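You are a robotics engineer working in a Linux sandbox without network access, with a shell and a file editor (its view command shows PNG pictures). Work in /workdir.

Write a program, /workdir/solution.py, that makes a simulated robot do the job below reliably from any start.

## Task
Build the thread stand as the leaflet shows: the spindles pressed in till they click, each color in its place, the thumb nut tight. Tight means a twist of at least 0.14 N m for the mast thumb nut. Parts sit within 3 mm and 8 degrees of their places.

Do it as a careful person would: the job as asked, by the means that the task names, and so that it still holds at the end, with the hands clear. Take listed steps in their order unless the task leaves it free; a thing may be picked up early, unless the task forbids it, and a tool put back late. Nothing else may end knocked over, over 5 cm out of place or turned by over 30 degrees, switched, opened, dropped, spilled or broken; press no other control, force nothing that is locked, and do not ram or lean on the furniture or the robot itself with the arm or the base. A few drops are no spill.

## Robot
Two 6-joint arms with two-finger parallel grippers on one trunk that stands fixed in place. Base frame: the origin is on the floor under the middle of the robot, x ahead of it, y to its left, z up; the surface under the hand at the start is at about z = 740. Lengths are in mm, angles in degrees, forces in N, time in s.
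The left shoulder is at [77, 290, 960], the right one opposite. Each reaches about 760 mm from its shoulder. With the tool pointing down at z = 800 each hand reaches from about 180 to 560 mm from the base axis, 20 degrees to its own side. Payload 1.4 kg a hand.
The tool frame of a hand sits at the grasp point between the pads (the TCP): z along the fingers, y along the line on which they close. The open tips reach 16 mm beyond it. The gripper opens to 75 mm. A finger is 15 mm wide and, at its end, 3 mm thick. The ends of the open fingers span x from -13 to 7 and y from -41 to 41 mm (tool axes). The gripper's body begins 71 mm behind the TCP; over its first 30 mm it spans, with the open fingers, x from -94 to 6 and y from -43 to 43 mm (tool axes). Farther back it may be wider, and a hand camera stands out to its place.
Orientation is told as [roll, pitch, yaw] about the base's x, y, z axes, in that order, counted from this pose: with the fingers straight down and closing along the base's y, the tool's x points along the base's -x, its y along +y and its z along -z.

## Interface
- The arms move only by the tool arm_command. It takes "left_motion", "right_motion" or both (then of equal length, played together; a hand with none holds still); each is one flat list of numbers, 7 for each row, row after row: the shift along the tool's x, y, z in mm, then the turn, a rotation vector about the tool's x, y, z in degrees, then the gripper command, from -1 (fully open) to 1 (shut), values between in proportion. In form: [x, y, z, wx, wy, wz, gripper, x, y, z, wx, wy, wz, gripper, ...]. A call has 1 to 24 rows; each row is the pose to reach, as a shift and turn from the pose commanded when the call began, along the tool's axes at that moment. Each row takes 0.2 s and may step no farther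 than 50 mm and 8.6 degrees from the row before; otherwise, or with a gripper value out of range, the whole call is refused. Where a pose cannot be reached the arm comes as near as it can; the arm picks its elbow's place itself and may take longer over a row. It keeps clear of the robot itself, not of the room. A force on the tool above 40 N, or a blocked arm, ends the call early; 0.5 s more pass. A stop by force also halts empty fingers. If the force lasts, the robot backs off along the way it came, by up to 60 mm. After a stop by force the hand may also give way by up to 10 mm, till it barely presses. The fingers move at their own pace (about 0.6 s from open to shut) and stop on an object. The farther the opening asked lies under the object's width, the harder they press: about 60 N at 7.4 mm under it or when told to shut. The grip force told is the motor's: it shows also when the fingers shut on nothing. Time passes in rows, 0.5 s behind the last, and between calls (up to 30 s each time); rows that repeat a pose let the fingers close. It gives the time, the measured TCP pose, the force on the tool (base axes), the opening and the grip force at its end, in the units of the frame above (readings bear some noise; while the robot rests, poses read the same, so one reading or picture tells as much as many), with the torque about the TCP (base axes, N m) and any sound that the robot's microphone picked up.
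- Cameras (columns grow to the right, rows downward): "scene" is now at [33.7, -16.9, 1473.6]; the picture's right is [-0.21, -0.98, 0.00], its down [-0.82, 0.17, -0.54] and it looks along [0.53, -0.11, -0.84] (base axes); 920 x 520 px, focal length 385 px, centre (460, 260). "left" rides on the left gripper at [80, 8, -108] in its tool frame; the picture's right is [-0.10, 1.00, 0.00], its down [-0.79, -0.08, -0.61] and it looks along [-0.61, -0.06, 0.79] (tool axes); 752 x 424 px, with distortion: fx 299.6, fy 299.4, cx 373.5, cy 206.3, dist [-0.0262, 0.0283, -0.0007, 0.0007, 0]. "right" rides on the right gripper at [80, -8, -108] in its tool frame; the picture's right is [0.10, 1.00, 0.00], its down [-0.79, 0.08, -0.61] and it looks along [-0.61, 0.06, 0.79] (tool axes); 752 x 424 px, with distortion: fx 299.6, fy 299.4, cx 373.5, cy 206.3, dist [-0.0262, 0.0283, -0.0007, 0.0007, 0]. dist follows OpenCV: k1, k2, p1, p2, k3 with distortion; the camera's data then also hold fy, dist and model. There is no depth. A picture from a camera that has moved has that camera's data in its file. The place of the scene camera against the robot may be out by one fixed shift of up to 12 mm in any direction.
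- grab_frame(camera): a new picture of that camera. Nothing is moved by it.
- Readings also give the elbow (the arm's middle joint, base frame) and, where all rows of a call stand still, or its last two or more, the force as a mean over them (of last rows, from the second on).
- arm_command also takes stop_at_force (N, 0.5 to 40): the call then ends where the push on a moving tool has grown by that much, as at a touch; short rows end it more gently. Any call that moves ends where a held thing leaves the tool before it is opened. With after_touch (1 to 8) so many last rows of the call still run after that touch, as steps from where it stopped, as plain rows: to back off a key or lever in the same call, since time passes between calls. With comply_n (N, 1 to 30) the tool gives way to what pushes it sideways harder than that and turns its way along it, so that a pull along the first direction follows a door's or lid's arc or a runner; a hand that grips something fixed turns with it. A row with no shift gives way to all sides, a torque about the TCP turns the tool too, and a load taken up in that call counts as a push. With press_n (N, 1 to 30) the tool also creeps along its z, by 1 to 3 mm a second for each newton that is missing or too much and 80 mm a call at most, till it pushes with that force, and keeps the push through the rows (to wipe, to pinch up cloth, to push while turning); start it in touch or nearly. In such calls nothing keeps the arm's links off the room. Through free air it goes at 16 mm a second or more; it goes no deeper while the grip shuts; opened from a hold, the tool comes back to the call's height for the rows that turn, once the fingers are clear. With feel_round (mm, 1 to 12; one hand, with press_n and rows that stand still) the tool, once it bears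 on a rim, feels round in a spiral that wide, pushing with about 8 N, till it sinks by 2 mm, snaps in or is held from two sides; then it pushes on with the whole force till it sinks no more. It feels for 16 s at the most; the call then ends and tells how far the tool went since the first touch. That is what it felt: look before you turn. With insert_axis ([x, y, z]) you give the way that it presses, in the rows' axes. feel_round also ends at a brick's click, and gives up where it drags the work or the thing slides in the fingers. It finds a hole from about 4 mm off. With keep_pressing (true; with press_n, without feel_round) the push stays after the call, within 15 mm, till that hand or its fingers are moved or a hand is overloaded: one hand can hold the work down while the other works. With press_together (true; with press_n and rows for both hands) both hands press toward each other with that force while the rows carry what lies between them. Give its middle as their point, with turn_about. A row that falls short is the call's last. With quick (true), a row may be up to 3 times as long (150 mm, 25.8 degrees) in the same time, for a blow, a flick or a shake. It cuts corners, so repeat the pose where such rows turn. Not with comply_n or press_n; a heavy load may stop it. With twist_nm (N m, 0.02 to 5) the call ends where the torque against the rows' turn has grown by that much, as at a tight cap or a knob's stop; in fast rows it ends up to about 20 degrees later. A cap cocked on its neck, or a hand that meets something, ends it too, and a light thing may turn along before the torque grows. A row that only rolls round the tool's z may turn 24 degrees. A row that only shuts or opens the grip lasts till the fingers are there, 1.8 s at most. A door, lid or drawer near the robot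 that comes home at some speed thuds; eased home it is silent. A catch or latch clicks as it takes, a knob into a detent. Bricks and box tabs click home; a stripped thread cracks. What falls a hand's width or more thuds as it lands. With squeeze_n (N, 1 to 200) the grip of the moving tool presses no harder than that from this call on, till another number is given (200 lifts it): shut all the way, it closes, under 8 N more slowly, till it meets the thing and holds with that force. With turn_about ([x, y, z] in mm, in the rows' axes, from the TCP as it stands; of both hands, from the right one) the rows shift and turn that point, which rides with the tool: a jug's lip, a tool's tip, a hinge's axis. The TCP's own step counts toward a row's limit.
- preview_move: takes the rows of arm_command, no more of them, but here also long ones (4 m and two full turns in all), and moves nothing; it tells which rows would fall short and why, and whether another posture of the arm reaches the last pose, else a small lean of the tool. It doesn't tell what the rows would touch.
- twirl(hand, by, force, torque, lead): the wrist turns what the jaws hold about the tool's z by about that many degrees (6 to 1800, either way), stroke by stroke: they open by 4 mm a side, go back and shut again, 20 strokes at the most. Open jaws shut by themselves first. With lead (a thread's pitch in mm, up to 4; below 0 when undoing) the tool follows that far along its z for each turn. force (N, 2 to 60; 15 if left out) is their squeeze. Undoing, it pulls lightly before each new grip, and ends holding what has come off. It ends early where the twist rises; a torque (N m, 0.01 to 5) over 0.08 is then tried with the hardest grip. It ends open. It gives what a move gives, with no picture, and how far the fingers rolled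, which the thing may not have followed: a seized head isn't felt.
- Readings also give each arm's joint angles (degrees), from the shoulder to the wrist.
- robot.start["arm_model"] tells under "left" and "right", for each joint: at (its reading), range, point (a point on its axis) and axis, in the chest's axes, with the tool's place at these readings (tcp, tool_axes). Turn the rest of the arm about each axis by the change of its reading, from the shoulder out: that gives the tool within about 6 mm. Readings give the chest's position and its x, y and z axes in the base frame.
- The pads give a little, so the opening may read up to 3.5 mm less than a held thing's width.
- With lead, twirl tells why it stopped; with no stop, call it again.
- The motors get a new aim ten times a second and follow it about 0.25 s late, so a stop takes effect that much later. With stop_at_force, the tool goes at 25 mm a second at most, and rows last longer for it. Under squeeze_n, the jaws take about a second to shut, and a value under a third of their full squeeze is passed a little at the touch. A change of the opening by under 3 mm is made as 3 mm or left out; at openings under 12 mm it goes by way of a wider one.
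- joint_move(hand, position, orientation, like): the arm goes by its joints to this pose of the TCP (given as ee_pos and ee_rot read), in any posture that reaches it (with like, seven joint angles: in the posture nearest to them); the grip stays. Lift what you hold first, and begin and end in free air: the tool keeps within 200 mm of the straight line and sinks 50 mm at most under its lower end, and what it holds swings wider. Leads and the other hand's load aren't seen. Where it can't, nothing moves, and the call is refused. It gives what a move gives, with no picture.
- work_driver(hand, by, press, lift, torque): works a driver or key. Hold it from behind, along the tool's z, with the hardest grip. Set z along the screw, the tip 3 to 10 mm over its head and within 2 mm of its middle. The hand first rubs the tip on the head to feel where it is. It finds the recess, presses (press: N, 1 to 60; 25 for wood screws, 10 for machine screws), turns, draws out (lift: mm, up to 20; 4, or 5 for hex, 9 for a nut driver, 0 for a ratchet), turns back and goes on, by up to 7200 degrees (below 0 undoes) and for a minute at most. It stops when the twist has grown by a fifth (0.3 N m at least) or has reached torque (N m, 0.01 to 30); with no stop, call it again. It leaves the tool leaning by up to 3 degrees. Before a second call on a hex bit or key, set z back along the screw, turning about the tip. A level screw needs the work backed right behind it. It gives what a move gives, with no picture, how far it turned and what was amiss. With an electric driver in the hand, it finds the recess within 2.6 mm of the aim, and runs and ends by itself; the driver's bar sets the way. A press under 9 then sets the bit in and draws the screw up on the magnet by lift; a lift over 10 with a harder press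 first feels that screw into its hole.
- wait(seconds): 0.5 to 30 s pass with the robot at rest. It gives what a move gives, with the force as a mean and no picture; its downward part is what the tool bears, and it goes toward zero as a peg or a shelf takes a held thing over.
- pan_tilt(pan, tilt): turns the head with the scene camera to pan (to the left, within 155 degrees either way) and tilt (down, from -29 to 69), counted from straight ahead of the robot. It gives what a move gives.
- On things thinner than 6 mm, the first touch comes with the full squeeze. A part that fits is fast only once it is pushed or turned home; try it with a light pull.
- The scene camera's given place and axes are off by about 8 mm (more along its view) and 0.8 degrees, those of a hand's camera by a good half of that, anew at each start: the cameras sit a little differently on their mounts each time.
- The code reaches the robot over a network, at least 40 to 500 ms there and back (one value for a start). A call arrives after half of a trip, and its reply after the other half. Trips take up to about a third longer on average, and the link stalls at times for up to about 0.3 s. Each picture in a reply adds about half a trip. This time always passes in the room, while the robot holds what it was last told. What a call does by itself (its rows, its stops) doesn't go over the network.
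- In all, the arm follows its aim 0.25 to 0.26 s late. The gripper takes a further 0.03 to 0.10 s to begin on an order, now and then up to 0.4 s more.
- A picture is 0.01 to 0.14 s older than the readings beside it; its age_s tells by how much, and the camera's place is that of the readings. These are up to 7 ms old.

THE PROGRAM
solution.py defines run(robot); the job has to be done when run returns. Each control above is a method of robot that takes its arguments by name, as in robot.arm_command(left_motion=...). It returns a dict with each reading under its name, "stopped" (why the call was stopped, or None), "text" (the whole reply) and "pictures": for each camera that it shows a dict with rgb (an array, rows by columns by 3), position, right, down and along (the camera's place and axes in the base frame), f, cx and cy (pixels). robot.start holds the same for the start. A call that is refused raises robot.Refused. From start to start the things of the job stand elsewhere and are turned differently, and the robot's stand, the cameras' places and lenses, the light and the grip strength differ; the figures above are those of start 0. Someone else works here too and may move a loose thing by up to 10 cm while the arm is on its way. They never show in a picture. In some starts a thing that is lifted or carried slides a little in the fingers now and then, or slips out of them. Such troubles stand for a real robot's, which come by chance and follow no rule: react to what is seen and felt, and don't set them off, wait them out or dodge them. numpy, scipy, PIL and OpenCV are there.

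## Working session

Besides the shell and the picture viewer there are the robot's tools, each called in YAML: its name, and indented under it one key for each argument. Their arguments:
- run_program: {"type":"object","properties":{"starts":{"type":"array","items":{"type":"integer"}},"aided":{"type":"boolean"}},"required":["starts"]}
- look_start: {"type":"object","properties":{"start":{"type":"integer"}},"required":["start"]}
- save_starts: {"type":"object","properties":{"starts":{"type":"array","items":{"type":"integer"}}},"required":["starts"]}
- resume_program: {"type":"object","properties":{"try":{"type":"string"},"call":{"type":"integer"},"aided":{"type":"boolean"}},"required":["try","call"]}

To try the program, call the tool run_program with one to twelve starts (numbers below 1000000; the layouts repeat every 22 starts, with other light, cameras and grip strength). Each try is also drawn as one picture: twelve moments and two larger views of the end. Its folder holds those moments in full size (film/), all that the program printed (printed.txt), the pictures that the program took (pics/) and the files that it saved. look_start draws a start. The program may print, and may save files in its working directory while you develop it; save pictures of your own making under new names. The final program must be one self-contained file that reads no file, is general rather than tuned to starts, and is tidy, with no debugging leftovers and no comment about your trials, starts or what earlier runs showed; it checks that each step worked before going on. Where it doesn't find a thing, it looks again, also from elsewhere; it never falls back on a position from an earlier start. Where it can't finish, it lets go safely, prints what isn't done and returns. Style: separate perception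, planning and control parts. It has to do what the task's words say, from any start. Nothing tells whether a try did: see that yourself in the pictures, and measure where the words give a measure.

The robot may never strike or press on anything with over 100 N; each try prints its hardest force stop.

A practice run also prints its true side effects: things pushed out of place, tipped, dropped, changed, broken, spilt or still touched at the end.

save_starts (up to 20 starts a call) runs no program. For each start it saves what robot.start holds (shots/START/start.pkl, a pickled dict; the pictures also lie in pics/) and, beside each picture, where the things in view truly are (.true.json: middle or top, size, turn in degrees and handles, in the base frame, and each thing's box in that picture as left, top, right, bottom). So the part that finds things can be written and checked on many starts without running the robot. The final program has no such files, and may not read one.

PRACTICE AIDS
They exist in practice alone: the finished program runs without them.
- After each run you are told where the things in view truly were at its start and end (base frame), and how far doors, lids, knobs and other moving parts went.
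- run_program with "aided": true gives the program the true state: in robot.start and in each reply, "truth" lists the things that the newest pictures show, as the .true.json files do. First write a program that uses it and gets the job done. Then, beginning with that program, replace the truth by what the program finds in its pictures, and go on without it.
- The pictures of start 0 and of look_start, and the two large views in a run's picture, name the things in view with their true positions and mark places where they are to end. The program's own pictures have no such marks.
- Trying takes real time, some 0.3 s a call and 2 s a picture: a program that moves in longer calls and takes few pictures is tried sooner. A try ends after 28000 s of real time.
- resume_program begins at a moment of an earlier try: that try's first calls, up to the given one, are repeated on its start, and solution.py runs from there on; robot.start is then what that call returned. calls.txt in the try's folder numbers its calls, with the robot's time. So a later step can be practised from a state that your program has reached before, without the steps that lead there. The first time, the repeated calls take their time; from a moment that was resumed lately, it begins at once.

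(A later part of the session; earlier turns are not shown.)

```bash
cd /workdir && md5sum solution.py dev/built_061.py && wc -l solution.py && python3 -c "import solution; print('ok')" && ls
```

```text
295af87cc31cdf614c2269935c5eca56  solution.py
295af87cc31cdf614c2269935c5eca56  dev/built_061.py
3422 solution.py
ok
dev
pics
runs
shots
solution.py
src
start0
tab.py
v
```

run_program:
  starts: [156,157,158,159,160,161,162,163,164,165,166,167]

```text
start 156: the program ran to its end; ended at 1613 s after 697 calls; force stops 0; side effects: none; picture: runs/062_start156/film.png
truly, at the start (base frame, mm): cone holder middle [472.0, 355.0, 765.0], turned -104.0 degrees; red thread cone middle [484.0, -203.0, 780.0], turned 100.0 degrees; cone holder middle [564.0, 401.0, 762.0], turned 12.0 degrees; yellow thread cone middle [483.0, -283.0, 780.0], turned 136.0 degrees; cone holder middle [702.0, 136.0, 754.0], turned -140.0 degrees; blue thread cone middle [351.0, 112.0, 769.0], turned 130.0 degrees; square mast middle [588.0, 215.0, 765.0], turned 44.0 degrees; guide bar middle [577.0, -170.0, 763.0], turned -90.0 degrees; wound bobbin middle [333.0, -46.0, 746.0], turned 22.0 degrees; spindle middle [423.0, 282.0, 797.0], turned -90.0 degrees; spindle middle [423.0, 240.0, 797.0], turned -90.0 degrees; spindle middle [423.0, 198.0, 797.0], turned -90.0 degrees; mast thumb nut middle [397.0, -180.0, 758.0], turned 94.0 degrees; thread stand base middle [455.0, 30.0, 771.0], turned -90.0 degrees; thread stand parts board middle [508.0, 30.0, 753.0], turned -90.0 degrees; jar sealer middle [315.0, 830.0, 970.0], turned 0.0 degrees
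truly, at the end (base frame, mm): cone holder middle [427.0, 31.0, 788.0], turned -144.0 degrees; red thread cone middle [428.0, 106.0, 807.0], turned 140.0 degrees; cone holder middle [428.0, 106.0, 788.0], turned -60.0 degrees; yellow thread cone middle [426.0, 31.0, 807.0], turned 166.0 degrees; cone holder middle [427.0, -43.0, 788.0], turned -150.0 degrees; blue thread cone middle [427.0, -43.0, 807.0], turned 120.0 degrees; square mast middle [491.0, 31.0, 866.0], turned -3.0 degrees; guide bar middle [461.0, 32.0, 955.0], turned -92.0 degrees; wound bobbin middle [491.0, -49.0, 779.0], turned -15.0 degrees; spindle middle [428.0, 106.0, 799.0], turned -121.0 degrees; spindle middle [427.0, 31.0, 799.0], turned -121.0 degrees; spindle middle [427.0, -44.0, 799.0], turned -122.0 degrees; mast thumb nut middle [491.0, 31.0, 966.0], turned -21.0 degrees; canning lid middle [530.0, 730.0, 951.0], turned -10.0 degrees; new plum jam jar middle [530.0, 730.0, 896.0], turned -10.0 degrees
truly, parts that move: jar sealer head slides from 0 (shut) to 36 (open) mm: 0.2 at the start, 0.2 to 0.2 on the way, 0.2 at the end
The thread stand is built.

start 157: the program ran to its end; ended at 1977 s after 831 calls; force stops 0; side effects: none; picture: runs/062_start157/film.png
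truly, at the start (base frame, mm): cone holder middle [574.0, 167.0, 765.0], turned -166.0 degrees; red thread cone middle [412.0, -530.0, 759.0], turned -19.0 degrees; cone holder middle [700.0, 81.0, 761.0], turned 17.0 degrees; yellow thread cone middle [404.0, -294.0, 774.0], turned -128.0 degrees; cone holder middle [430.0, 168.0, 765.0], turned 176.0 degrees; blue thread cone middle [620.0, -172.0, 780.0], turned -37.0 degrees; square mast middle [638.0, 64.0, 765.0], turned 46.0 degrees; guide bar middle [627.0, -320.0, 763.0], turned -90.0 degrees; wound bobbin middle [371.0, -134.0, 746.0], turned -37.0 degrees; spindle middle [473.0, 132.0, 797.0], turned -90.0 degrees; spindle middle [473.0, 90.0, 797.0], turned -90.0 degrees; spindle middle [473.0, 48.0, 797.0], turned -90.0 degrees; mast thumb nut middle [551.0, -337.0, 758.0], turned -89.0 degrees; jar sealer middle [365.0, 680.0, 970.0], turned 0.0 degrees; jar sealer pump middle [435.0, 700.0, 996.0], slid to -0.0 (shut 0.0, open 40.0); canning lid middle [580.0, 580.0, 951.0], turned -10.0 degrees
truly, at the end (base frame, mm): cone holder middle [478.0, -196.0, 788.0], turned -176.0 degrees; red thread cone middle [479.0, -45.0, 807.0], turned 65.0 degrees; cone holder middle [479.0, -45.0, 788.0], turned -22.0 degrees; yellow thread cone middle [478.0, -119.0, 807.0], turned -123.0 degrees; cone holder middle [478.0, -120.0, 788.0], turned 116.0 degrees; blue thread cone middle [478.0, -196.0, 807.0], turned -56.0 degrees; square mast middle [543.0, -120.0, 866.0], turned 0.0 degrees; guide bar middle [512.0, -121.0, 955.0], turned -89.0 degrees; wound bobbin middle [543.0, -200.0, 779.0], turned -58.0 degrees; spindle middle [479.0, -45.0, 799.0], turned -120.0 degrees; spindle middle [479.0,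 -120.0, 799.0], turned -99.0 degrees; spindle middle [478.0, -195.0, 799.0], turned -122.0 degrees; mast thumb nut middle [543.0, -120.0, 966.0], turned -169.0 degrees; jar sealer head middle [320.0, 671.0, 1027.0], slid to 0.2 (shut 0.0, open 36.0); jar sealer middle [365.0, 680.0, 970.0], turned 0.0 degrees; canning lid middle [580.0, 580.0, 951.0], turned -10.0 degrees
truly, parts that move: jar sealer pump slides from 0 (shut) to 40 (open) mm: -0 at the start, -0 to -0 on the way, -0 at the end; jar sealer head slides from 0 (shut) to 36 (open) mm: 0.2 at the start, 0.2 to 0.2 on the way, 0.2 at the end
The thread stand is built.

start 158: the program ran to its end; ended at 1788 s after 829 calls; force stops 0; side effects: none; picture: runs/062_start158/film.png
truly, at the start (base frame, mm): cone holder middle [413.0, 189.0, 761.0], turned 109.0 degrees; red thread cone middle [377.0, -208.0, 769.0], turned 121.0 degrees; cone holder middle [566.0, 208.0, 765.0], turned -52.0 degrees; yellow thread cone middle [491.0, -327.0, 780.0], turned -2.0 degrees; cone holder middle [523.0, 39.0, 765.0], turned 88.0 degrees; blue thread cone middle [378.0, -430.0, 759.0], turned -80.0 degrees; square mast middle [638.0, 64.0, 765.0], turned 44.0 degrees; guide bar middle [627.0, -320.0, 763.0], turned -90.0 degrees; spindle middle [473.0, 132.0, 797.0], turned -90.0 degrees; spindle middle [473.0, 90.0, 797.0], turned -90.0 degrees; spindle middle [473.0, 48.0, 797.0], turned -90.0 degrees; mast thumb nut middle [419.0, -296.0, 753.0], turned 167.0 degrees; thread stand base middle [504.0, -120.0, 771.0], turned -90.0 degrees; jar sealer middle [365.0, 680.0, 970.0], turned 0.0 degrees; jar sealer pump middle [435.0, 700.0, 996.0], slid to -0.0 (shut 0.0, open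 40.0); thread stand parts board middle [558.0, -120.0, 753.0], turned -90.0 degrees
truly, at the end (base frame, mm): cone holder middle [478.0, -120.0, 788.0], turned 87.0 degrees; red thread cone middle [478.0, -45.0, 807.0], turned 140.0 degrees; cone holder middle [479.0, -45.0, 788.0], turned -89.0 degrees; yellow thread cone middle [478.0, -119.0, 807.0], turned 18.0 degrees; cone holder middle [478.0, -195.0, 788.0], turned 56.0 degrees; blue thread cone middle [478.0, -195.0, 807.0], turned 43.0 degrees; square mast middle [542.0, -119.0, 866.0], turned -90.0 degrees; guide bar middle [511.0, -119.0, 955.0], turned -90.0 degrees; wound bobbin middle [542.0, -200.0, 779.0], turned -45.0 degrees; spindle middle [478.0, -45.0, 799.0], turned -121.0 degrees; spindle middle [478.0, -120.0, 799.0], turned -91.0 degrees; spindle middle [478.0, -195.0, 799.0], turned -119.0 degrees; mast thumb nut middle [542.0, -119.0, 966.0], turned 109.0 degrees; jar sealer head middle [320.0, 671.0, 1027.0], slid to 0.2 (shut 0.0, open 36.0); jar sealer middle [365.0, 680.0, 970.0], turned 0.0 degrees; canning lid middle [580.0, 580.0, 951.0], turned -10.0 degrees
truly, parts that move: jar sealer pump slides from 0 (shut) to 40 (open) mm: -0 at the start, -0 to -0 on the way, -0 at the end; jar sealer head slides from 0 (shut) to 36 (open) mm: 0.2 at the start, 0.2 to 0.2 on the way, 0.2 at the end
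The thread stand is built.

start 159: the program ran to its end; ended at 1731 s after 755 calls; force stops 0; side effects: none; picture: runs/062_start159/film.png
truly, at the start (base frame, mm): cone holder middle [395.0, 267.0, 765.0], turned 85.0 degrees; red thread cone middle [397.0, -463.0, 769.0], turned 117.0 degrees; cone holder middle [478.0, 317.0, 754.0], turned 92.0 degrees; yellow thread cone middle [353.0, -311.0, 769.0], turned -42.0 degrees; cone holder middle [653.0, 155.0, 761.0], turned 56.0 degrees; blue thread cone middle [343.0, -237.0, 769.0], turned 29.0 degrees; square mast middle [588.0, 115.0, 765.0], turned 45.0 degrees; guide bar middle [577.0, -270.0, 763.0], turned -90.0 degrees; wound bobbin middle [331.0, -75.0, 746.0], turned -14.0 degrees; spindle middle [423.0, 182.0, 797.0], turned -90.0 degrees; spindle middle [423.0, 140.0, 797.0], turned -90.0 degrees; spindle middle [423.0, 98.0, 797.0], turned -90.0 degrees; mast thumb nut middle [413.0, -227.0, 758.0], turned -5.0 degrees; thread stand base middle [454.0, -70.0, 771.0], turned -90.0 degrees; jar sealer middle [315.0, 730.0, 970.0], turned 0.0 degrees; jar sealer pump middle [385.0, 750.0, 996.0], slid to -0.0 (shut 0.0, open 40.0)
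truly, at the end (base frame, mm): cone holder middle [428.0, -70.0, 788.0], turned 14.0 degrees; red thread cone middle [427.0, 5.0, 807.0], turned -163.0 degrees; cone holder middle [428.0, 5.0, 788.0], turned 49.0 degrees; yellow thread cone middle [428.0, -71.0, 807.0], turned -112.0 degrees; cone holder middle [428.0, -145.0, 788.0], turned 30.0 degrees; blue thread cone middle [427.0, -144.0, 807.0], turned 9.0 degrees; square mast middle [492.0, -70.0, 866.0], turned -90.0 degrees; guide bar middle [461.0, -71.0, 955.0], turned -89.0 degrees; wound bobbin middle [492.0, -150.0, 779.0], turned -56.0 degrees; spindle middle [428.0, 5.0, 799.0], turned -130.0 degrees; spindle middle [428.0, -70.0, 799.0], turned -99.0 degrees; spindle middle [428.0, -145.0, 799.0], turned -128.0 degrees; mast thumb nut middle [492.0, -70.0, 966.0], turned -101.0 degrees; jar sealer head middle [270.0, 721.0, 1027.0], slid to 0.2 (shut 0.0, open 36.0); jar sealer middle [315.0, 730.0, 970.0], turned 0.0 degrees; canning lid middle [530.0, 630.0, 951.0], turned -10.0 degrees
truly, parts that move: jar sealer pump slides from 0 (shut) to 40 (open) mm: -0 at the start, -0 to -0 on the way, -0 at the end; jar sealer head slides from 0 (shut) to 36 (open) mm: 0.2 at the start, 0.2 to 0.2 on the way, 0.2 at the end
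Trouble: the guide bar doesn't show in the hand.
The thread stand is built.

start 160: the program ran to its end; ended at 1856 s after 807 calls; force stops 0; side effects: none; picture: runs/062_start160/film.png
truly, at the start (base frame, mm): cone holder middle [530.0, 333.0, 754.0], turned -59.0 degrees; red thread cone middle [446.0, -230.0, 780.0], turned -99.0 degrees; cone holder middle [730.0, 30.0, 754.0], turned -30.0 degrees; yellow thread cone middle [384.0, -305.0, 759.0], turned -84.0 degrees; cone holder middle [727.0, 119.0, 754.0], turned 147.0 degrees; blue thread cone middle [524.0, -479.0, 759.0], turned 19.0 degrees; square mast middle [638.0, 114.0, 765.0], turned 44.0 degrees; guide bar middle [627.0, -270.0, 763.0], turned -90.0 degrees; wound bobbin middle [543.0, -216.0, 757.0], turned 169.0 degrees; spindle middle [473.0, 182.0, 797.0], turned -90.0 degrees; spindle middle [473.0, 140.0, 797.0], turned -90.0 degrees; spindle middle [473.0, 98.0, 797.0], turned -90.0 degrees; mast thumb nut middle [403.0, -78.0, 747.0], turned 16.0 degrees; thread stand base middle [504.0, -70.0, 771.0], turned -90.0 degrees; thread stand parts board middle [558.0, -70.0, 753.0], turned -90.0 degrees
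truly, at the end (base frame, mm): cone holder middle [478.0, -70.0, 788.0], turned -90.0 degrees; red thread cone middle [478.0, 6.0, 807.0], turned -69.0 degrees; cone holder middle [478.0, 5.0, 788.0], turned -43.0 degrees; yellow thread cone middle [479.0, -70.0, 807.0], turned 95.0 degrees; cone holder middle [477.0, -145.0, 788.0], turned 137.0 degrees; blue thread cone middle [476.0, -144.0, 807.0], turned 24.0 degrees; square mast middle [542.0, -70.0, 866.0], turned -92.0 degrees; guide bar middle [511.0, -70.0, 955.0], turned -91.0 degrees; wound bobbin middle [541.0, -150.0, 779.0], turned 168.0 degrees; spindle middle [478.0, -70.0, 799.0], turned -110.0 degrees; spindle middle [477.0, -145.0, 799.0], turned -128.0 degrees; mast thumb nut middle [542.0, -70.0, 966.0], turned -103.0 degrees; jar sealer head middle [320.0, 721.0, 1027.0], slid to 0.2 (shut 0.0, open 36.0); jar sealer middle [365.0, 730.0, 970.0], turned 0.0 degrees; canning lid middle [580.0, 630.0, 951.0], turned -10.0 degrees; new plum jam jar middle [580.0, 630.0, 896.0], turned -10.0 degrees
truly, parts that move: jar sealer head slides from 0 (shut) to 36 (open) mm: 0.2 at the start, 0.2 to 0.2 on the way, 0.2 at the end; jar sealer pump slides from 0 (shut) to 40 (open) mm: -0 at the start, -0 to -0 on the way, -0 at the end
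The thread stand is built.

start 161: the program ran to its end; ended at 2026 s after 925 calls; force stops 0; side effects: none; picture: runs/062_start161/film.png
truly, at the start (base frame, mm): cone holder middle [496.0, 313.0, 754.0], turned -161.0 degrees; red thread cone middle [581.0, -415.0, 780.0], turned -107.0 degrees; cone holder middle [416.0, 241.0, 761.0], turned 175.0 degrees; yellow thread cone middle [466.0, -218.0, 780.0], turned -86.0 degrees; cone holder middle [590.0, 177.0, 765.0], turned -169.0 degrees; blue thread cone middle [381.0, -207.0, 769.0], turned 165.0 degrees; square mast middle [638.0, 114.0, 765.0], turned 44.0 degrees; guide bar middle [627.0, -270.0, 763.0], turned -90.0 degrees; wound bobbin middle [407.0, 3.0, 746.0], turned -12.0 degrees; spindle middle [473.0, 182.0, 797.0], turned -90.0 degrees; spindle middle [473.0, 140.0, 797.0], turned -90.0 degrees; spindle middle [473.0, 98.0, 797.0], turned -90.0 degrees; mast thumb nut middle [436.0, -340.0, 758.0], turned 118.0 degrees; jar sealer head middle [320.0, 721.0, 1027.0], slid to 0.2 (shut 0.0, open 36.0); jar sealer middle [365.0, 730.0, 970.0], turned 0.0 degrees; thread stand base middle [504.0, -70.0, 771.0], turned -90.0 degrees
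truly, at the end (base frame, mm): red thread cone middle [477.0, 5.0, 807.0], turned -57.0 degrees; cone holder middle [478.0, -70.0, 788.0], turned -158.0 degrees; yellow thread cone middle [478.0, -71.0, 807.0], turned -67.0 degrees; cone holder middle [477.0, -145.0, 788.0], turned 171.0 degrees; blue thread cone middle [476.0, -145.0, 807.0], turned 165.0 degrees; square mast middle [542.0, -71.0, 866.0], turned 0.0 degrees; guide bar middle [511.0, -69.0, 955.0], turned -92.0 degrees; wound bobbin middle [541.0, -150.0, 779.0], turned -29.0 degrees; spindle middle [478.0, -70.0, 799.0], turned -111.0 degrees; spindle middle [477.0, -145.0, 799.0], turned -122.0 degrees; mast thumb nut middle [542.0, -71.0, 966.0], turned 51.0 degrees; jar sealer middle [365.0, 730.0, 970.0], turned 0.0 degrees; canning lid middle [580.0, 630.0, 951.0], turned -10.0 degrees; new plum jam jar middle [580.0, 630.0, 896.0], turned -10.0 degrees
truly, parts that move: jar sealer head slides from 0 (shut) to 36 (open) mm: 0.2 at the start, 0.2 to 0.2 on the way, 0.2 at the end; jar sealer pump slides from 0 (shut) to 40 (open) mm: -0 at the start, -0 to -0 on the way, -0 at the end
Trouble: the thumb nut doesn't get tight.
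The thread stand is built.

start 162: the program ran to its end; ended at 2138 s after 820 calls; force stops 0; side effects: none; picture: runs/062_start162/film.png
truly, at the start (base frame, mm): cone holder middle [524.0, 312.0, 765.0], turned 128.0 degrees; red thread cone middle [444.0, -243.0, 780.0], turned -19.0 degrees; cone holder middle [516.0, 230.0, 765.0], turned -84.0 degrees; yellow thread cone middle [598.0, -253.0, 780.0], turned 37.0 degrees; cone holder middle [567.0, 416.0, 765.0], turned -47.0 degrees; blue thread cone middle [447.0, -315.0, 769.0], turned 99.0 degrees; square mast middle [588.0, 265.0, 765.0], turned 46.0 degrees; guide bar middle [577.0, -120.0, 763.0], turned -90.0 degrees; wound bobbin middle [603.0, -5.0, 757.0], turned -20.0 degrees; spindle middle [423.0, 332.0, 797.0], turned -90.0 degrees; spindle middle [423.0, 290.0, 797.0], turned -90.0 degrees; spindle middle [423.0, 248.0, 797.0], turned -90.0 degrees; mast thumb nut middle [394.0, -164.0, 758.0], turned -23.0 degrees; thread stand base middle [455.0, 80.0, 771.0], turned -90.0 degrees; thread stand parts board middle [508.0, 80.0, 753.0], turned -90.0 degrees; yellow t-shirt middle [610.0, -406.0, 768.0], its own corners (two of the hem, then the upper outer ends) [[547.0, -388.0, 742.0], [575.0, -475.0, 742.0], [606.0, -502.0, 741.0], [566.0, -324.0, 741.0]], the middle of its top edge [710.0, -427.0, 742.0], 20% lying open
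truly, at the end (base frame, mm): cone holder middle [427.0, 81.0, 788.0], turned 98.0 degrees; red thread cone middle [429.0, 155.0, 807.0], turned 10.0 degrees; cone holder middle [425.0, 6.0, 788.0], turned -113.0 degrees; yellow thread cone middle [427.0, 80.0, 807.0], turned 56.0 degrees; cone holder middle [428.0, 156.0, 788.0], turned -79.0 degrees; blue thread cone middle [424.0, 7.0, 807.0], turned -155.0 degrees; square mast middle [491.0, 80.0, 866.0], turned -2.0 degrees; guide bar middle [460.0, 81.0, 955.0], turned -91.0 degrees; wound bobbin middle [490.0, 0.0, 779.0], turned 6.0 degrees; spindle middle [428.0, 156.0, 799.0], turned -111.0 degrees; spindle middle [427.0, 81.0, 799.0], turned -109.0 degrees; spindle middle [426.0, 6.0, 799.0], turned -131.0 degrees; mast thumb nut middle [491.0, 80.0, 966.0], turned -130.0 degrees
truly, parts that move: jar sealer head slides from 0 (shut) to 36 (open) mm: 0.2 at the start, 0.2 to 0.2 on the way, 0.2 at the end
Trouble: the red cone isn't where it was.
Trouble: the fingers missed the red cone.
Trouble: the right arm was stopped: stopped in row 11 (right hand): the held thing left the tool; the commanded pose is now the measured one.
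Trouble: the blue cone slipped out of the right hand.
The thread stand is built.

start 163: the program ran to its end; ended at 1807 s after 789 calls; force stops 0; side effects: none; picture: runs/062_start163/film.png
truly, at the start (base frame, mm): cone holder middle [566.0, 226.0, 765.0], turned -45.0 degrees; red thread cone middle [393.0, -367.0, 769.0], turned 127.0 degrees; cone holder middle [549.0, 43.0, 765.0], turned 100.0 degrees; yellow thread cone middle [377.0, -481.0, 759.0], turned 114.0 degrees; cone holder middle [455.0, 221.0, 765.0], turned -40.0 degrees; blue thread cone middle [372.0, -271.0, 759.0], turned 91.0 degrees; square mast middle [638.0, 64.0, 765.0], turned 45.0 degrees; guide bar middle [627.0, -320.0, 763.0], turned -90.0 degrees; wound bobbin middle [627.0, -80.0, 757.0], turned -7.0 degrees; spindle middle [473.0, 132.0, 797.0], turned -90.0 degrees; spindle middle [473.0, 90.0, 797.0], turned -90.0 degrees; spindle middle [473.0, 48.0, 797.0], turned -90.0 degrees; mast thumb nut middle [628.0, -165.0, 758.0], turned -90.0 degrees; jar sealer head middle [320.0, 671.0, 1027.0], slid to 0.2 (shut 0.0, open 36.0); jar sealer middle [365.0, 680.0, 970.0], turned 0.0 degrees; thread stand base middle [504.0, -120.0, 771.0], turned -90.0 degrees
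truly, at the end (base frame, mm): cone holder middle [478.0, -45.0, 788.0], turned -85.0 degrees; red thread cone middle [478.0, -46.0, 807.0], turned 177.0 degrees; cone holder middle [478.0, -195.0, 788.0], turned 81.0 degrees; yellow thread cone middle [478.0, -119.0, 807.0], turned -156.0 degrees; cone holder middle [478.0, -120.0, 788.0], turned -60.0 degrees; blue thread cone middle [479.0, -194.0, 807.0], turned -94.0 degrees; square mast middle [542.0, -120.0, 866.0], turned -3.0 degrees; guide bar middle [511.0, -120.0, 955.0], turned -91.0 degrees; wound bobbin middle [542.0, -200.0, 779.0], turned -18.0 degrees; spindle middle [478.0, -45.0, 799.0], turned -122.0 degrees; spindle middle [478.0, -120.0, 799.0], turned -98.0 degrees; spindle middle [478.0, -195.0, 799.0], turned -121.0 degrees; mast thumb nut middle [542.0, -120.0, 966.0], turned -178.0 degrees; jar sealer head middle [320.0, 671.0, 1027.0], slid to 0.2 (shut 0.0, open 36.0); jar sealer middle [365.0, 680.0, 970.0], turned 0.0 degrees; canning lid middle [580.0, 580.0, 951.0], turned -10.0 degrees
truly, parts that move: jar sealer head slides from 0 (shut) to 36 (open) mm: 0.2 at the start, 0.2 to 0.2 on the way, 0.2 at the end; jar sealer pump slides from 0 (shut) to 40 (open) mm: -0 at the start, -0 to -0 on the way, -0 at the end
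Trouble: the mast doesn't sit in its place.
The thread stand is built.

start 164: the program ran to its end; ended at 1926 s after 857 calls; force stops 0; side effects: none; picture: runs/062_start164/film.png
truly, at the start (base frame, mm): cone holder middle [637.0, 333.0, 765.0], turned -169.0 degrees; red thread cone middle [499.0, -212.0, 780.0], turned -126.0 degrees; cone holder middle [492.0, 296.0, 765.0], turned 168.0 degrees; yellow thread cone middle [509.0, -437.0, 759.0], turned -2.0 degrees; cone holder middle [403.0, 292.0, 754.0], turned 158.0 degrees; blue thread cone middle [619.0, -345.0, 780.0], turned 5.0 degrees; square mast middle [638.0, 165.0, 765.0], turned 46.0 degrees; guide bar middle [627.0, -220.0, 763.0], turned -90.0 degrees; wound bobbin middle [381.0, -22.0, 746.0], turned -94.0 degrees; spindle middle [473.0, 232.0, 797.0], turned -90.0 degrees; spindle middle [473.0, 190.0, 797.0], turned -90.0 degrees; spindle middle [473.0, 148.0, 797.0], turned -90.0 degrees; mast thumb nut middle [532.0, -275.0, 758.0], turned 98.0 degrees; jar sealer middle [365.0, 780.0, 970.0], turned 0.0 degrees; canning lid middle [580.0, 680.0, 951.0], turned -10.0 degrees; new plum jam jar middle [580.0, 680.0, 896.0], turned -10.0 degrees
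truly, at the end (base frame, mm): cone holder middle [479.0, 55.0, 788.0], turned 149.0 degrees; red thread cone middle [480.0, 55.0, 807.0], turned -86.0 degrees; cone holder middle [478.0, -19.0, 788.0], turned 138.0 degrees; yellow thread cone middle [479.0, -18.0, 807.0], turned 156.0 degrees; cone holder middle [479.0, -95.0, 788.0], turned 116.0 degrees; blue thread cone middle [480.0, -95.0, 807.0], turned 33.0 degrees; square mast middle [542.0, -20.0, 866.0], turned 0.0 degrees; guide bar middle [512.0, -21.0, 955.0], turned -89.0 degrees; wound bobbin middle [543.0, -99.0, 779.0], turned -122.0 degrees; spindle middle [479.0, 56.0, 799.0], turned -120.0 degrees; spindle middle [479.0, -19.0, 799.0], turned -110.0 degrees; spindle middle [478.0, -94.0, 799.0], turned 91.0 degrees; mast thumb nut middle [542.0, -20.0, 966.0], turned 0.0 degrees; jar sealer middle [365.0, 780.0, 970.0], turned 0.0 degrees; canning lid middle [580.0, 680.0, 951.0], turned -10.0 degrees
truly, parts that move: jar sealer head slides from 0 (shut) to 36 (open) mm: 0.2 at the start, 0.2 to 0.2 on the way, 0.2 at the end; jar sealer pump slides from 0 (shut) to 40 (open) mm: -0 at the start, -0 to -0 on the way, -0 at the end
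Trouble: the spindle slipped out of the left hand.
Trouble: the spindle hasn't clicked yet.
The thread stand is built.

start 165: the program ran to its end; ended at 1764 s after 750 calls; force stops 0; side effects: none; picture: runs/062_start165/film.png
truly, at the start (base frame, mm): cone holder middle [566.0, 268.0, 765.0], turned 33.0 degrees; red thread cone middle [570.0, -309.0, 780.0], turned 59.0 degrees; cone holder middle [417.0, 263.0, 762.0], turned -17.0 degrees; yellow thread cone middle [507.0, -376.0, 769.0], turned -5.0 degrees; cone holder middle [473.0, 386.0, 765.0], turned 144.0 degrees; blue thread cone middle [474.0, -234.0, 780.0], turned 144.0 degrees; square mast middle [638.0, 215.0, 765.0], turned 44.0 degrees; guide bar middle [627.0, -170.0, 763.0], turned -90.0 degrees; wound bobbin middle [628.0, 55.0, 757.0], turned -90.0 degrees; spindle middle [473.0, 282.0, 797.0], turned -90.0 degrees; spindle middle [473.0, 240.0, 797.0], turned -90.0 degrees; spindle middle [473.0, 198.0, 797.0], turned -90.0 degrees; mast thumb nut middle [396.0, -28.0, 747.0], turned 95.0 degrees; jar sealer middle [365.0, 830.0, 970.0], turned 0.0 degrees; jar sealer pump middle [435.0, 850.0, 996.0], slid to -0.0 (shut 0.0, open 40.0); canning lid middle [580.0, 730.0, 951.0], turned -10.0 degrees
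truly, at the end (base frame, mm): cone holder middle [479.0, 30.0, 788.0], turned 3.0 degrees; red thread cone middle [477.0, 105.0, 807.0], turned 109.0 degrees; cone holder middle [479.0, -45.0, 788.0], turned -43.0 degrees; yellow thread cone middle [478.0, 30.0, 807.0], turned 35.0 degrees; cone holder middle [478.0, 105.0, 788.0], turned 114.0 degrees; blue thread cone middle [479.0, -46.0, 807.0], turned 173.0 degrees; square mast middle [543.0, 30.0, 866.0], turned -2.0 degrees; guide bar middle [512.0, 31.0, 955.0], turned -92.0 degrees; wound bobbin middle [543.0, -50.0, 779.0], turned -101.0 degrees; spindle middle [479.0, 105.0, 799.0], turned -120.0 degrees; spindle middle [479.0, 30.0, 799.0], turned -109.0 degrees; spindle middle [478.0, -45.0, 799.0], turned -119.0 degrees; mast thumb nut middle [543.0, 30.0, 966.0], turned -38.0 degrees; jar sealer middle [365.0, 830.0, 970.0], turned 0.0 degrees
truly, parts that move: jar sealer pump slides from 0 (shut) to 40 (open) mm: -0 at the start, -0 to -0 on the way, -0 at the end; jar sealer head slides from 0 (shut) to 36 (open) mm: 0.2 at the start, 0.2 to 0.2 on the way, 0.2 at the end
The thread stand is built.

start 166: the program ran to its end; ended at 1630 s after 732 calls; force stops 0; side effects: none; picture: runs/062_start166/film.png
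truly, at the start (base frame, mm): cone holder middle [566.0, 285.0, 765.0], turned -12.0 degrees; red thread cone middle [377.0, 120.0, 769.0], turned -10.0 degrees; cone holder middle [531.0, 463.0, 754.0], turned 47.0 degrees; yellow thread cone middle [611.0, -264.0, 780.0], turned 107.0 degrees; cone holder middle [391.0, 372.0, 754.0], turned -38.0 degrees; blue thread cone middle [538.0, -266.0, 780.0], turned -72.0 degrees; square mast middle [638.0, 264.0, 765.0], turned 46.0 degrees; guide bar middle [627.0, -120.0, 763.0], turned -90.0 degrees; wound bobbin middle [628.0, 105.0, 757.0], turned -90.0 degrees; spindle middle [473.0, 332.0, 797.0], turned -90.0 degrees; spindle middle [473.0, 290.0, 797.0], turned -90.0 degrees; spindle middle [473.0, 248.0, 797.0], turned -90.0 degrees; mast thumb nut middle [430.0, -180.0, 758.0], turned -59.0 degrees; jar sealer middle [365.0, 880.0, 970.0], turned 0.0 degrees; yellow t-shirt middle [660.0, -406.0, 768.0], its own corners (two of the hem, then the upper outer ends) [[597.0, -388.0, 742.0], [625.0, -475.0, 742.0], [656.0, -502.0, 741.0], [616.0, -324.0, 741.0]], the middle of its top edge [760.0, -427.0, 742.0], 20% lying open; canning lid middle [580.0, 780.0, 951.0], turned -10.0 degrees
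truly, at the end (base frame, mm): cone holder middle [477.0, 5.0, 788.0], turned -52.0 degrees; red thread cone middle [478.0, 155.0, 807.0], turned 0.0 degrees; cone holder middle [478.0, 155.0, 788.0], turned 17.0 degrees; yellow thread cone middle [477.0, 79.0, 807.0], turned 137.0 degrees; cone holder middle [477.0, 80.0, 788.0], turned -76.0 degrees; blue thread cone middle [476.0, 5.0, 807.0], turned -32.0 degrees; square mast middle [542.0, 80.0, 866.0], turned -1.0 degrees; guide bar middle [511.0, 81.0, 955.0], turned -92.0 degrees; wound bobbin middle [542.0, 0.0, 779.0], turned -92.0 degrees; spindle middle [478.0, 155.0, 799.0], turned -110.0 degrees; spindle middle [478.0, 80.0, 799.0], turned -110.0 degrees; spindle middle [478.0, 5.0, 799.0], turned -121.0 degrees; mast thumb nut middle [542.0, 80.0, 966.0], turned -149.0 degrees
The thread stand is built.

start 167: the program ran to its end; ended at 2050 s after 793 calls; force stops 0; side effects: none; picture: runs/062_start167/film.png
truly, at the start (base frame, mm): cone holder middle [488.0, 368.0, 754.0], turned -175.0 degrees; red thread cone middle [340.0, -406.0, 759.0], turned -57.0 degrees; cone holder middle [610.0, 314.0, 765.0], turned -179.0 degrees; yellow thread cone middle [586.0, -351.0, 780.0], turned 28.0 degrees; cone holder middle [696.0, 94.0, 754.0], turned -76.0 degrees; blue thread cone middle [327.0, -194.0, 759.0], turned 91.0 degrees; square mast middle [588.0, 165.0, 765.0], turned 48.0 degrees; guide bar middle [577.0, -220.0, 763.0], turned -90.0 degrees; wound bobbin middle [324.0, 89.0, 746.0], turned 42.0 degrees; spindle middle [423.0, 232.0, 797.0], turned -90.0 degrees; spindle middle [423.0, 190.0, 797.0], turned -90.0 degrees; spindle middle [423.0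, 148.0, 797.0], turned -90.0 degrees; mast thumb nut middle [340.0, 10.0, 747.0], turned 62.0 degrees; jar sealer middle [315.0, 780.0, 970.0], turned 0.0 degrees; thread stand base middle [454.0, -20.0, 771.0], turned -90.0 degrees; canning lid middle [530.0, 680.0, 951.0], turned -10.0 degrees
truly, at the end (base frame, mm): red thread cone middle [428.0, 56.0, 807.0], turned 154.0 degrees; cone holder middle [428.0, -20.0, 788.0], turned 151.0 degrees; yellow thread cone middle [428.0, -19.0, 807.0], turned 70.0 degrees; cone holder middle [427.0, -95.0, 788.0], turned -85.0 degrees; blue thread cone middle [428.0, -94.0, 807.0], turned -85.0 degrees; square mast middle [492.0, -20.0, 866.0], turned -93.0 degrees; guide bar middle [461.0, -19.0, 955.0], turned -92.0 degrees; wound bobbin middle [492.0, -100.0, 779.0], turned 43.0 degrees; spindle middle [428.0, 56.0, 799.0], turned -121.0 degrees; spindle middle [428.0, -19.0, 799.0], turned -111.0 degrees; spindle middle [428.0, -94.0, 799.0], turned -110.0 degrees; mast thumb nut middle [492.0, -20.0, 966.0], turned -74.0 degrees; jar sealer middle [315.0, 780.0, 970.0], turned 0.0 degrees; canning lid middle [530.0, 680.0, 951.0], turned -10.0 degrees; new plum jam jar middle [530.0, 680.0, 896.0], turned -10.0 degrees
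truly, parts that move: jar sealer head slides from 0 (shut) to 36 (open) mm: 0.2 at the start, 0.2 to 0.2 on the way, 0.2 at the end; jar sealer pump slides from 0 (shut) to 40 (open) mm: -0 at the start, -0 to -0 on the way, -0 at the end
Trouble: the yellow cone isn't where it was.
The thread stand is built.
```

View /workdir/runs/062_start161/film.png

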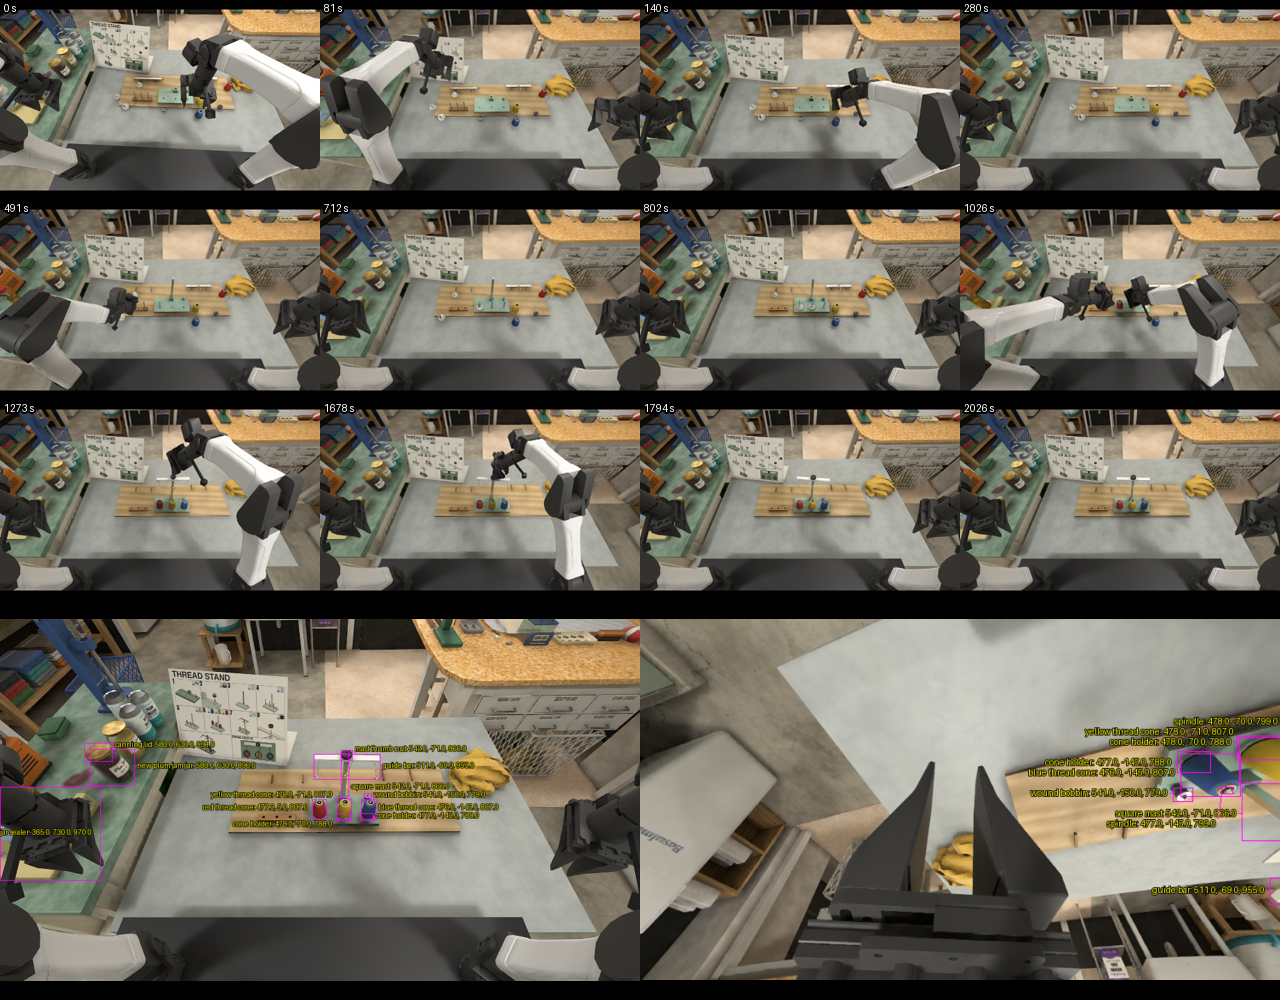

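```bash
cd /workdir && ls runs/062_start161 runs/062_start161/film && tail -n 130 runs/062_start161/calls.txt | cut -c1-220; grep -n "doesn't get tight" solution.py
```

```text
runs/062_start161:
calls.txt
film
film.png
pics
printed.txt
solution.py

runs/062_start161/film:
00_0s.png
01_81s.png
02_140s.png
03_280s.png
04_491s.png
05_712s.png
06_802s.png
07_1026s.png
08_1273s.png
09_1678s.png
10_1794s.png
11_2026s.png
796 1749.9 s arm_command
797 1754.8 s arm_command
798 1754.9 s grab_frame
799 1756.7 s arm_command
800 1762.3 s arm_command
801 1767.0 s arm_command
802 1767.1 s grab_frame
803 1776.9 s arm_command
804 1777.7 s joint_move
805 1782.0 s arm_command
806 1782.1 s grab_frame
807 1783.7 s arm_command
808 1787.3 s arm_command
809 1790.7 s arm_command
810 1794.1 s arm_command
811 1794.1 s grab_frame
812 1796.8 s arm_command
813 1800.2 s arm_command
814 1803.6 s arm_command
815 1803.6 s grab_frame
816 1807.1 s arm_command
817 1807.2 s grab_frame
818 1810.1 s arm_command
819 1812.5 s arm_command
820 1812.5 s grab_frame
821 1815.7 s arm_command
822 1815.7 s grab_frame
823 1820.4 s arm_command
824 1823.8 s arm_command
825 1824.8 s arm_command
826 1826.8 s arm_command
827 1826.9 s grab_frame
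828 1830.4 s arm_command
829 1830.4 s grab_frame
830 1833.4 s arm_command
831 1835.6 s arm_command
832 1836.5 s arm_command
833 1840.1 s arm_command
834 1840.2 s grab_frame
835 1841.9 s arm_command
836 1843.9 s arm_command
837 1843.9 s grab_frame
838 1847.5 s arm_command
839 1847.5 s grab_frame
840 1850.4 s arm_command
841 1852.8 s arm_command
842 1852.9 s grab_frame
843 1856.0 s arm_command
844 1857.2 s arm_command
845 1860.0 s arm_command
846 1860.8 s joint_move
847 1862.2 s arm_command
848 1862.2 s grab_frame
849 1866.8 s arm_command
850 1870.2 s arm_command
851 1872.0 s arm_command
852 1874.0 s arm_command
853 1874.1 s grab_frame
854 1877.6 s arm_command
855 1877.6 s grab_frame
856 1880.5 s arm_command
857 1881.7 s arm_command
858 1882.7 s arm_command
859 1884.7 s arm_command
860 1885.6 s arm_command
861 1889.2 s arm_command
862 1889.3 s grab_frame
863 1891.0 s arm_command
864 1893.0 s arm_command
865 1893.0 s grab_frame
866 1896.5 s arm_command
867 1896.6 s grab_frame
868 1899.5 s arm_command
869 1901.9 s arm_command
870 1902.0 s grab_frame
871 1905.1 s arm_command
872 1906.1 s arm_command
873 1909.3 s arm_command
874 1910.1 s joint_move
875 1911.5 s arm_command
876 1911.5 s grab_frame
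877 1913.5 s arm_command
878 1914.7 s arm_command
879 1915.9 s arm_command
880 1923.5 s arm_command
881 1927.8 s arm_command
882 1927.9 s grab_frame
883 1929.9 s arm_command
884 1935.0 s arm_command
885 1935.8 s joint_move
886 1939.0 s arm_command
887 1939.0 s grab_frame
888 1940.9 s arm_command
889 1941.9 s arm_command
890 1947.8 s arm_command
891 1948.5 s joint_move
892 1951.7 s arm_command
893 1951.8 s grab_frame
894 1955.5 s arm_command
895 1956.3 s joint_move
896 1958.1 s arm_command
897 1958.1 s grab_frame
898 1962.8 s arm_command
899 1966.2 s arm_command
900 1967.4 s arm_command
901 1969.4 s arm_command
902 1969.5 s grab_frame
903 1973.0 s arm_command
904 1973.1 s grab_frame
905 1976.0 s arm_command
906 1978.0 s arm_command
907 1979.0 s arm_command
908 1982.5 s arm_command
909 1982.6 s grab_frame
910 1986.8 s arm_command
911 1990.2 s arm_command
912 1990.2 s grab_frame
913 1994.9 s arm_command
914 1998.3 s arm_command
915 2000.2 s arm_command
916 2001.1 s arm_command
917 2002.7 s arm_command
918 2002.8 s grab_frame
919 2005.7 s arm_command
920 2010.3 s arm_command
921 2014.1 s arm_command
922 2017.9 s arm_command
923 2018.0 s grab_frame
924 2022.7 s arm_command
925 2026.4 s arm_command
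3199:            raise Mishap("the thumb nut doesn't get tight")
```

```bash
cd /workdir && sed -n 3085,3300p solution.py
```

```text
    arm, tool = plan
    park(world, other_arm(world, arm))
    arm.open_to(PINCH_OPENING)
    travel(world, arm, backed(tool, BACK_OFF))
    for distance in (20, 0):
        see_stand(world, arm)
        tool = shifted(tool, place_of(bar.T) - place_of(goal))
        goal = pose(axes_of(goal), place_of(bar.T))
        arm.glide(backed(tool, distance), pace=5.0)
    arm.settle(tool, across=0.8, along=3.0)
    arm.close(20)
    arm.open_to(PINCH_OPENING)
    arm.glide(backed(tool, BACK_OFF), pace=6.0)
    see_stand(world, arm)


class Screwing:
    """Turns the nut on its thread, stroke by stroke."""

    OPENING = 42.0

    def __init__(self, world, nut):
        self.world, self.nut, self.bar = world, nut, nut.place.host
        plan = plan_strokes(world, nut)
        if plan is None:
            raise Mishap("no hand can turn the thumb nut")
        self.arm, self.grip, self.first, self.last = plan
        self.angle = self.halfway = (self.first + self.last) / 2

    def _tools(self, angles):
        return pose(turn_about(Z, angles), place_of(self.nut.T)) @ self.grip.holding

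    @property
    def gap(self):
        return height_over(self.bar.T, self.nut.T) - BAR_THICKNESS

    def look(self):
        """Corrects where the nut is; from halfway through a stroke if the bar hides it from here."""
        if see_stand(self.world, self.arm, self.nut):
            self.nut.place.offset = at(0, 0, BAR_THICKNESS + self.gap)
        elif self.angle != self.halfway:
            angle = self.angle
            self.swing(self.halfway)
            self.look()
            self.swing(angle)
        else:
            self.world.unseat(self.nut, 12.0)
            raise Mishap("the thumb nut doesn't show on the mast")

    def approach(self):
        """Brings the open fingers round the nut in mid-stroke, where the arm has most room, and turns them back."""
        park(self.world, other_arm(self.world, self.arm))
        self.arm.open_to(self.OPENING)
        travel(self.world, self.arm, backed(self._tools(self.halfway), BACK_OFF))
        for distance in (20, 0):
            self.look()
            self.arm.glide(backed(self._tools(self.halfway), distance), pace=5.0)
        self.swing((self.halfway + self.first) / 2)
        self.look()
        self.swing(self.first)

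    def swing(self, angle):
        angles = self.angle + (angle - self.angle) * eased(abs(angle - self.angle) / 6)
        self.arm.must_play(self.arm.calibration.reading_for(self._tools(angles)))
        self.angle = angle

    def leave(self):
        self.swing(self.halfway)
        self.arm.glide(backed(self.arm.tool, BACK_OFF), pace=6.0)

    def pause_to_centre_bar(self, skew):
        self.leave()
        centre_bar(self.world, self.bar, skew)
        self.approach()

    def stroke(self, squeeze, torque, span):
        """Grips the nut, turns it by span degrees at most and goes back.

        Gives the angle at which it resisted with the torque; infinity if it didn't.
        """
        arm, start = self.arm, self._tools(self.first)
        arm.settle(start, across=1.5, along=1.5, tries=3)
        angles = self.first + max(self.last - self.first, -span) * eased(13.3)
        aims = arm.calibration.reading_for(self._tools(angles))
        has_resisted = arm.close_and_twist(squeeze, aims, torque)
        if not self.grip.fits(arm.opening):
            raise Mishap("the fingers missed the thumb nut")
        reached = norm(difference(aims, arm.reading)[:, 3:]).argmin()
        arm.open_to(self.OPENING, aims[reached::-1])
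        return self.first - angles[reached] if has_resisted else np.inf

    def run_down(self, gap):
        """Spins the nut with a light grip till it is within gap mm of the bar, or resists."""
        for _ in range(14):
            self.look()
            strokes = int(np.clip((self.gap - gap) / 0.5, 1, 4))
            if self.gap < gap or any(self.stroke(20, SNUG, 120) < 120 for _ in range(strokes)) and self.gap < 1.5:
                return
        raise Mishap("the thumb nut doesn't go down its thread")

    def resists(self, squeeze, torque, span, within):
        """Makes a stroke and looks at the nut. Tells whether it resisted within so many degrees."""
        angle = self.stroke(squeeze, torque, span)
        self.look()
        return angle < within

    def turn_home(self):
        for _ in range(10):
            if self.resists(20, SNUG, 120, 120):
                break

    def tighten(self):
        """Turns the nut in short strokes till it stands fast against well over the twist asked for."""
        if not any(self.resists(squeeze, TIGHT, 25, 5) for squeeze in (34, 34, 34, 40, 40, 46, 46, 52, 52, 60)):
            raise Mishap("the thumb nut doesn't get tight")


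# ======================================================================== the job

ATTEMPTS = 7


class DeadEnd(Exception):
    """A trouble that doesn't go away."""


class Job:
    """Builds the stand in the leaflet's order, and keeps a list of what is still to do."""

    def __init__(self, robot):
        self.link, self.world = Link(robot), World()
        self.world.arms = [Arm(self.link, "left"), Arm(self.link, "right")]
        self.to_do = ["bobbin", "mast", "spindles", "cone holders", "cones", "guide bar", "thumb nut"]
        self.awkward = []

    def run(self):
        world = self.world
        colours = self.get_ready()
        self.fit(BOBBIN, [Place(BOBBIN_SEAT)])
        mast, = self.fit(MAST, [Place(MAST_SEAT)])
        spindles = self.fit(SPINDLE, [Place(seat) for seat in SPINDLE_SEATS])
        holders = self.fit(HOLDER, [Place(at(0, 0, COLLAR), spindle) for spindle in spindles])
        self.fit(CONE, [Place(at(0, 0, FLANGE), holder) for holder in holders], colours)
        bar, = self.fit(BAR, [Place(at(0, 0, MAST_SHOULDER), mast)])
        nut, = (part for part in world.parts if part.kind is NUT)
        self.persist(self.fasten, nut, Place(at(0, 0, BAR_THICKNESS + THREAD_START), bar))
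        if abs(world.skew_of(bar) - 1) > 2.2:
            self.persist(centre_bar, world, bar, min(world.skew_of(bar) + 5.5, 1.5))
        self.to_do = [f"check of the {part.name}" for part in self.persist(unseen_parts, world)]
        if self.to_do:
            raise Mishap("not all parts show in their places")

    def get_ready(self):
        """Finds everything. Gives the cones' colours from left to right."""
        world = self.world
        for arm in world.arms:
            arm.jump(parking_reading(arm))
        colours = survey_room(self.link, world)
        loose = [*(Part(CONE, colour=colour) for colour in colours), Part(NUT),
                 *(Part(HOLDER) for _ in range(3)), Part(BOBBIN)]
        world.parts = [Part(MAST, MAST_ON_BEARERS, 1.0), Part(BAR, BAR_ON_BEARERS, 1.0),
                       *(Part(SPINDLE, seat, 1.0) for seat in RACK_SEATS), *loose]
        view = clear_view(world)
        find_stand(world, view)
        spot_parts(world, view)
        for arm in world.arms:
            self.persist(calibrate, world, arm)
        for part in sorted(world.placed(), key=lambda part: -part.middle[1]):
            if part.doubt > 2 and not self.persist(locate, world, part):
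                part.lose()
        for part in loose:
            self.persist(make_sure_of, world, part)
        stand = [(shape, world.base @ T) for shape, T in FINISHED_STAND]
        self.awkward = [part for part in loose if part.kind is not BOBBIN and not stays_handy(world, part, stand)]
        return colours

    def persist(self, action, *arguments):
        """Does the action, putting things right and trying again till the same trouble has come up too often."""
        troubles = []
        while True:
            try:
                if troubles:
                    self.recover(len(troubles))
                return action(*arguments)
            except (Mishap, ValueError) as mishap:  # a fit or a plan with nothing to go on raises the latter
                print(f"Trouble: {mishap}.")
                troubles.append(str(mishap))
            if troubles.count(troubles[-1]) == ATTEMPTS or len(troubles) == 4 * ATTEMPTS:
                raise DeadEnd(troubles[-1])

    def recover(self, attempt):
        """Draws the hands back and looks for the stand.

        A held part is put down if it needs a new grip, else at every other attempt.
        """
        world = self.world
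        for arm in world.arms:
            withdraw(world, arm)
        find_stand(world, clear_view(world))
        for arm in world.arms:
            if arm.held and (attempt % 2 == 0 or arm.needs_regrip):
                put_aside(world, arm, is_urgent=attempt > 2)

    def fit(self, kind, places, colours=None):
        """Puts a part of the kind at each of the places. Gives the parts."""
        parts = []
        for place, colour in zip(places, colours or [None] * len(places)):
            candidates = [part for part in self.world.parts if part.kind is kind and part.colour == colour
                          and not part.place]
            part = min(candidates, key=lambda part: (part not in self.awkward, part.T is None, -part.whereabouts[1]))
            self.awkward = [other for other in self.awkward if other is not part
                            and not self.persist(self.move_aside, other)]
            self.persist(self.install, part, place)
            parts.append(part)
        self.to_do.pop(0)
        return parts
```

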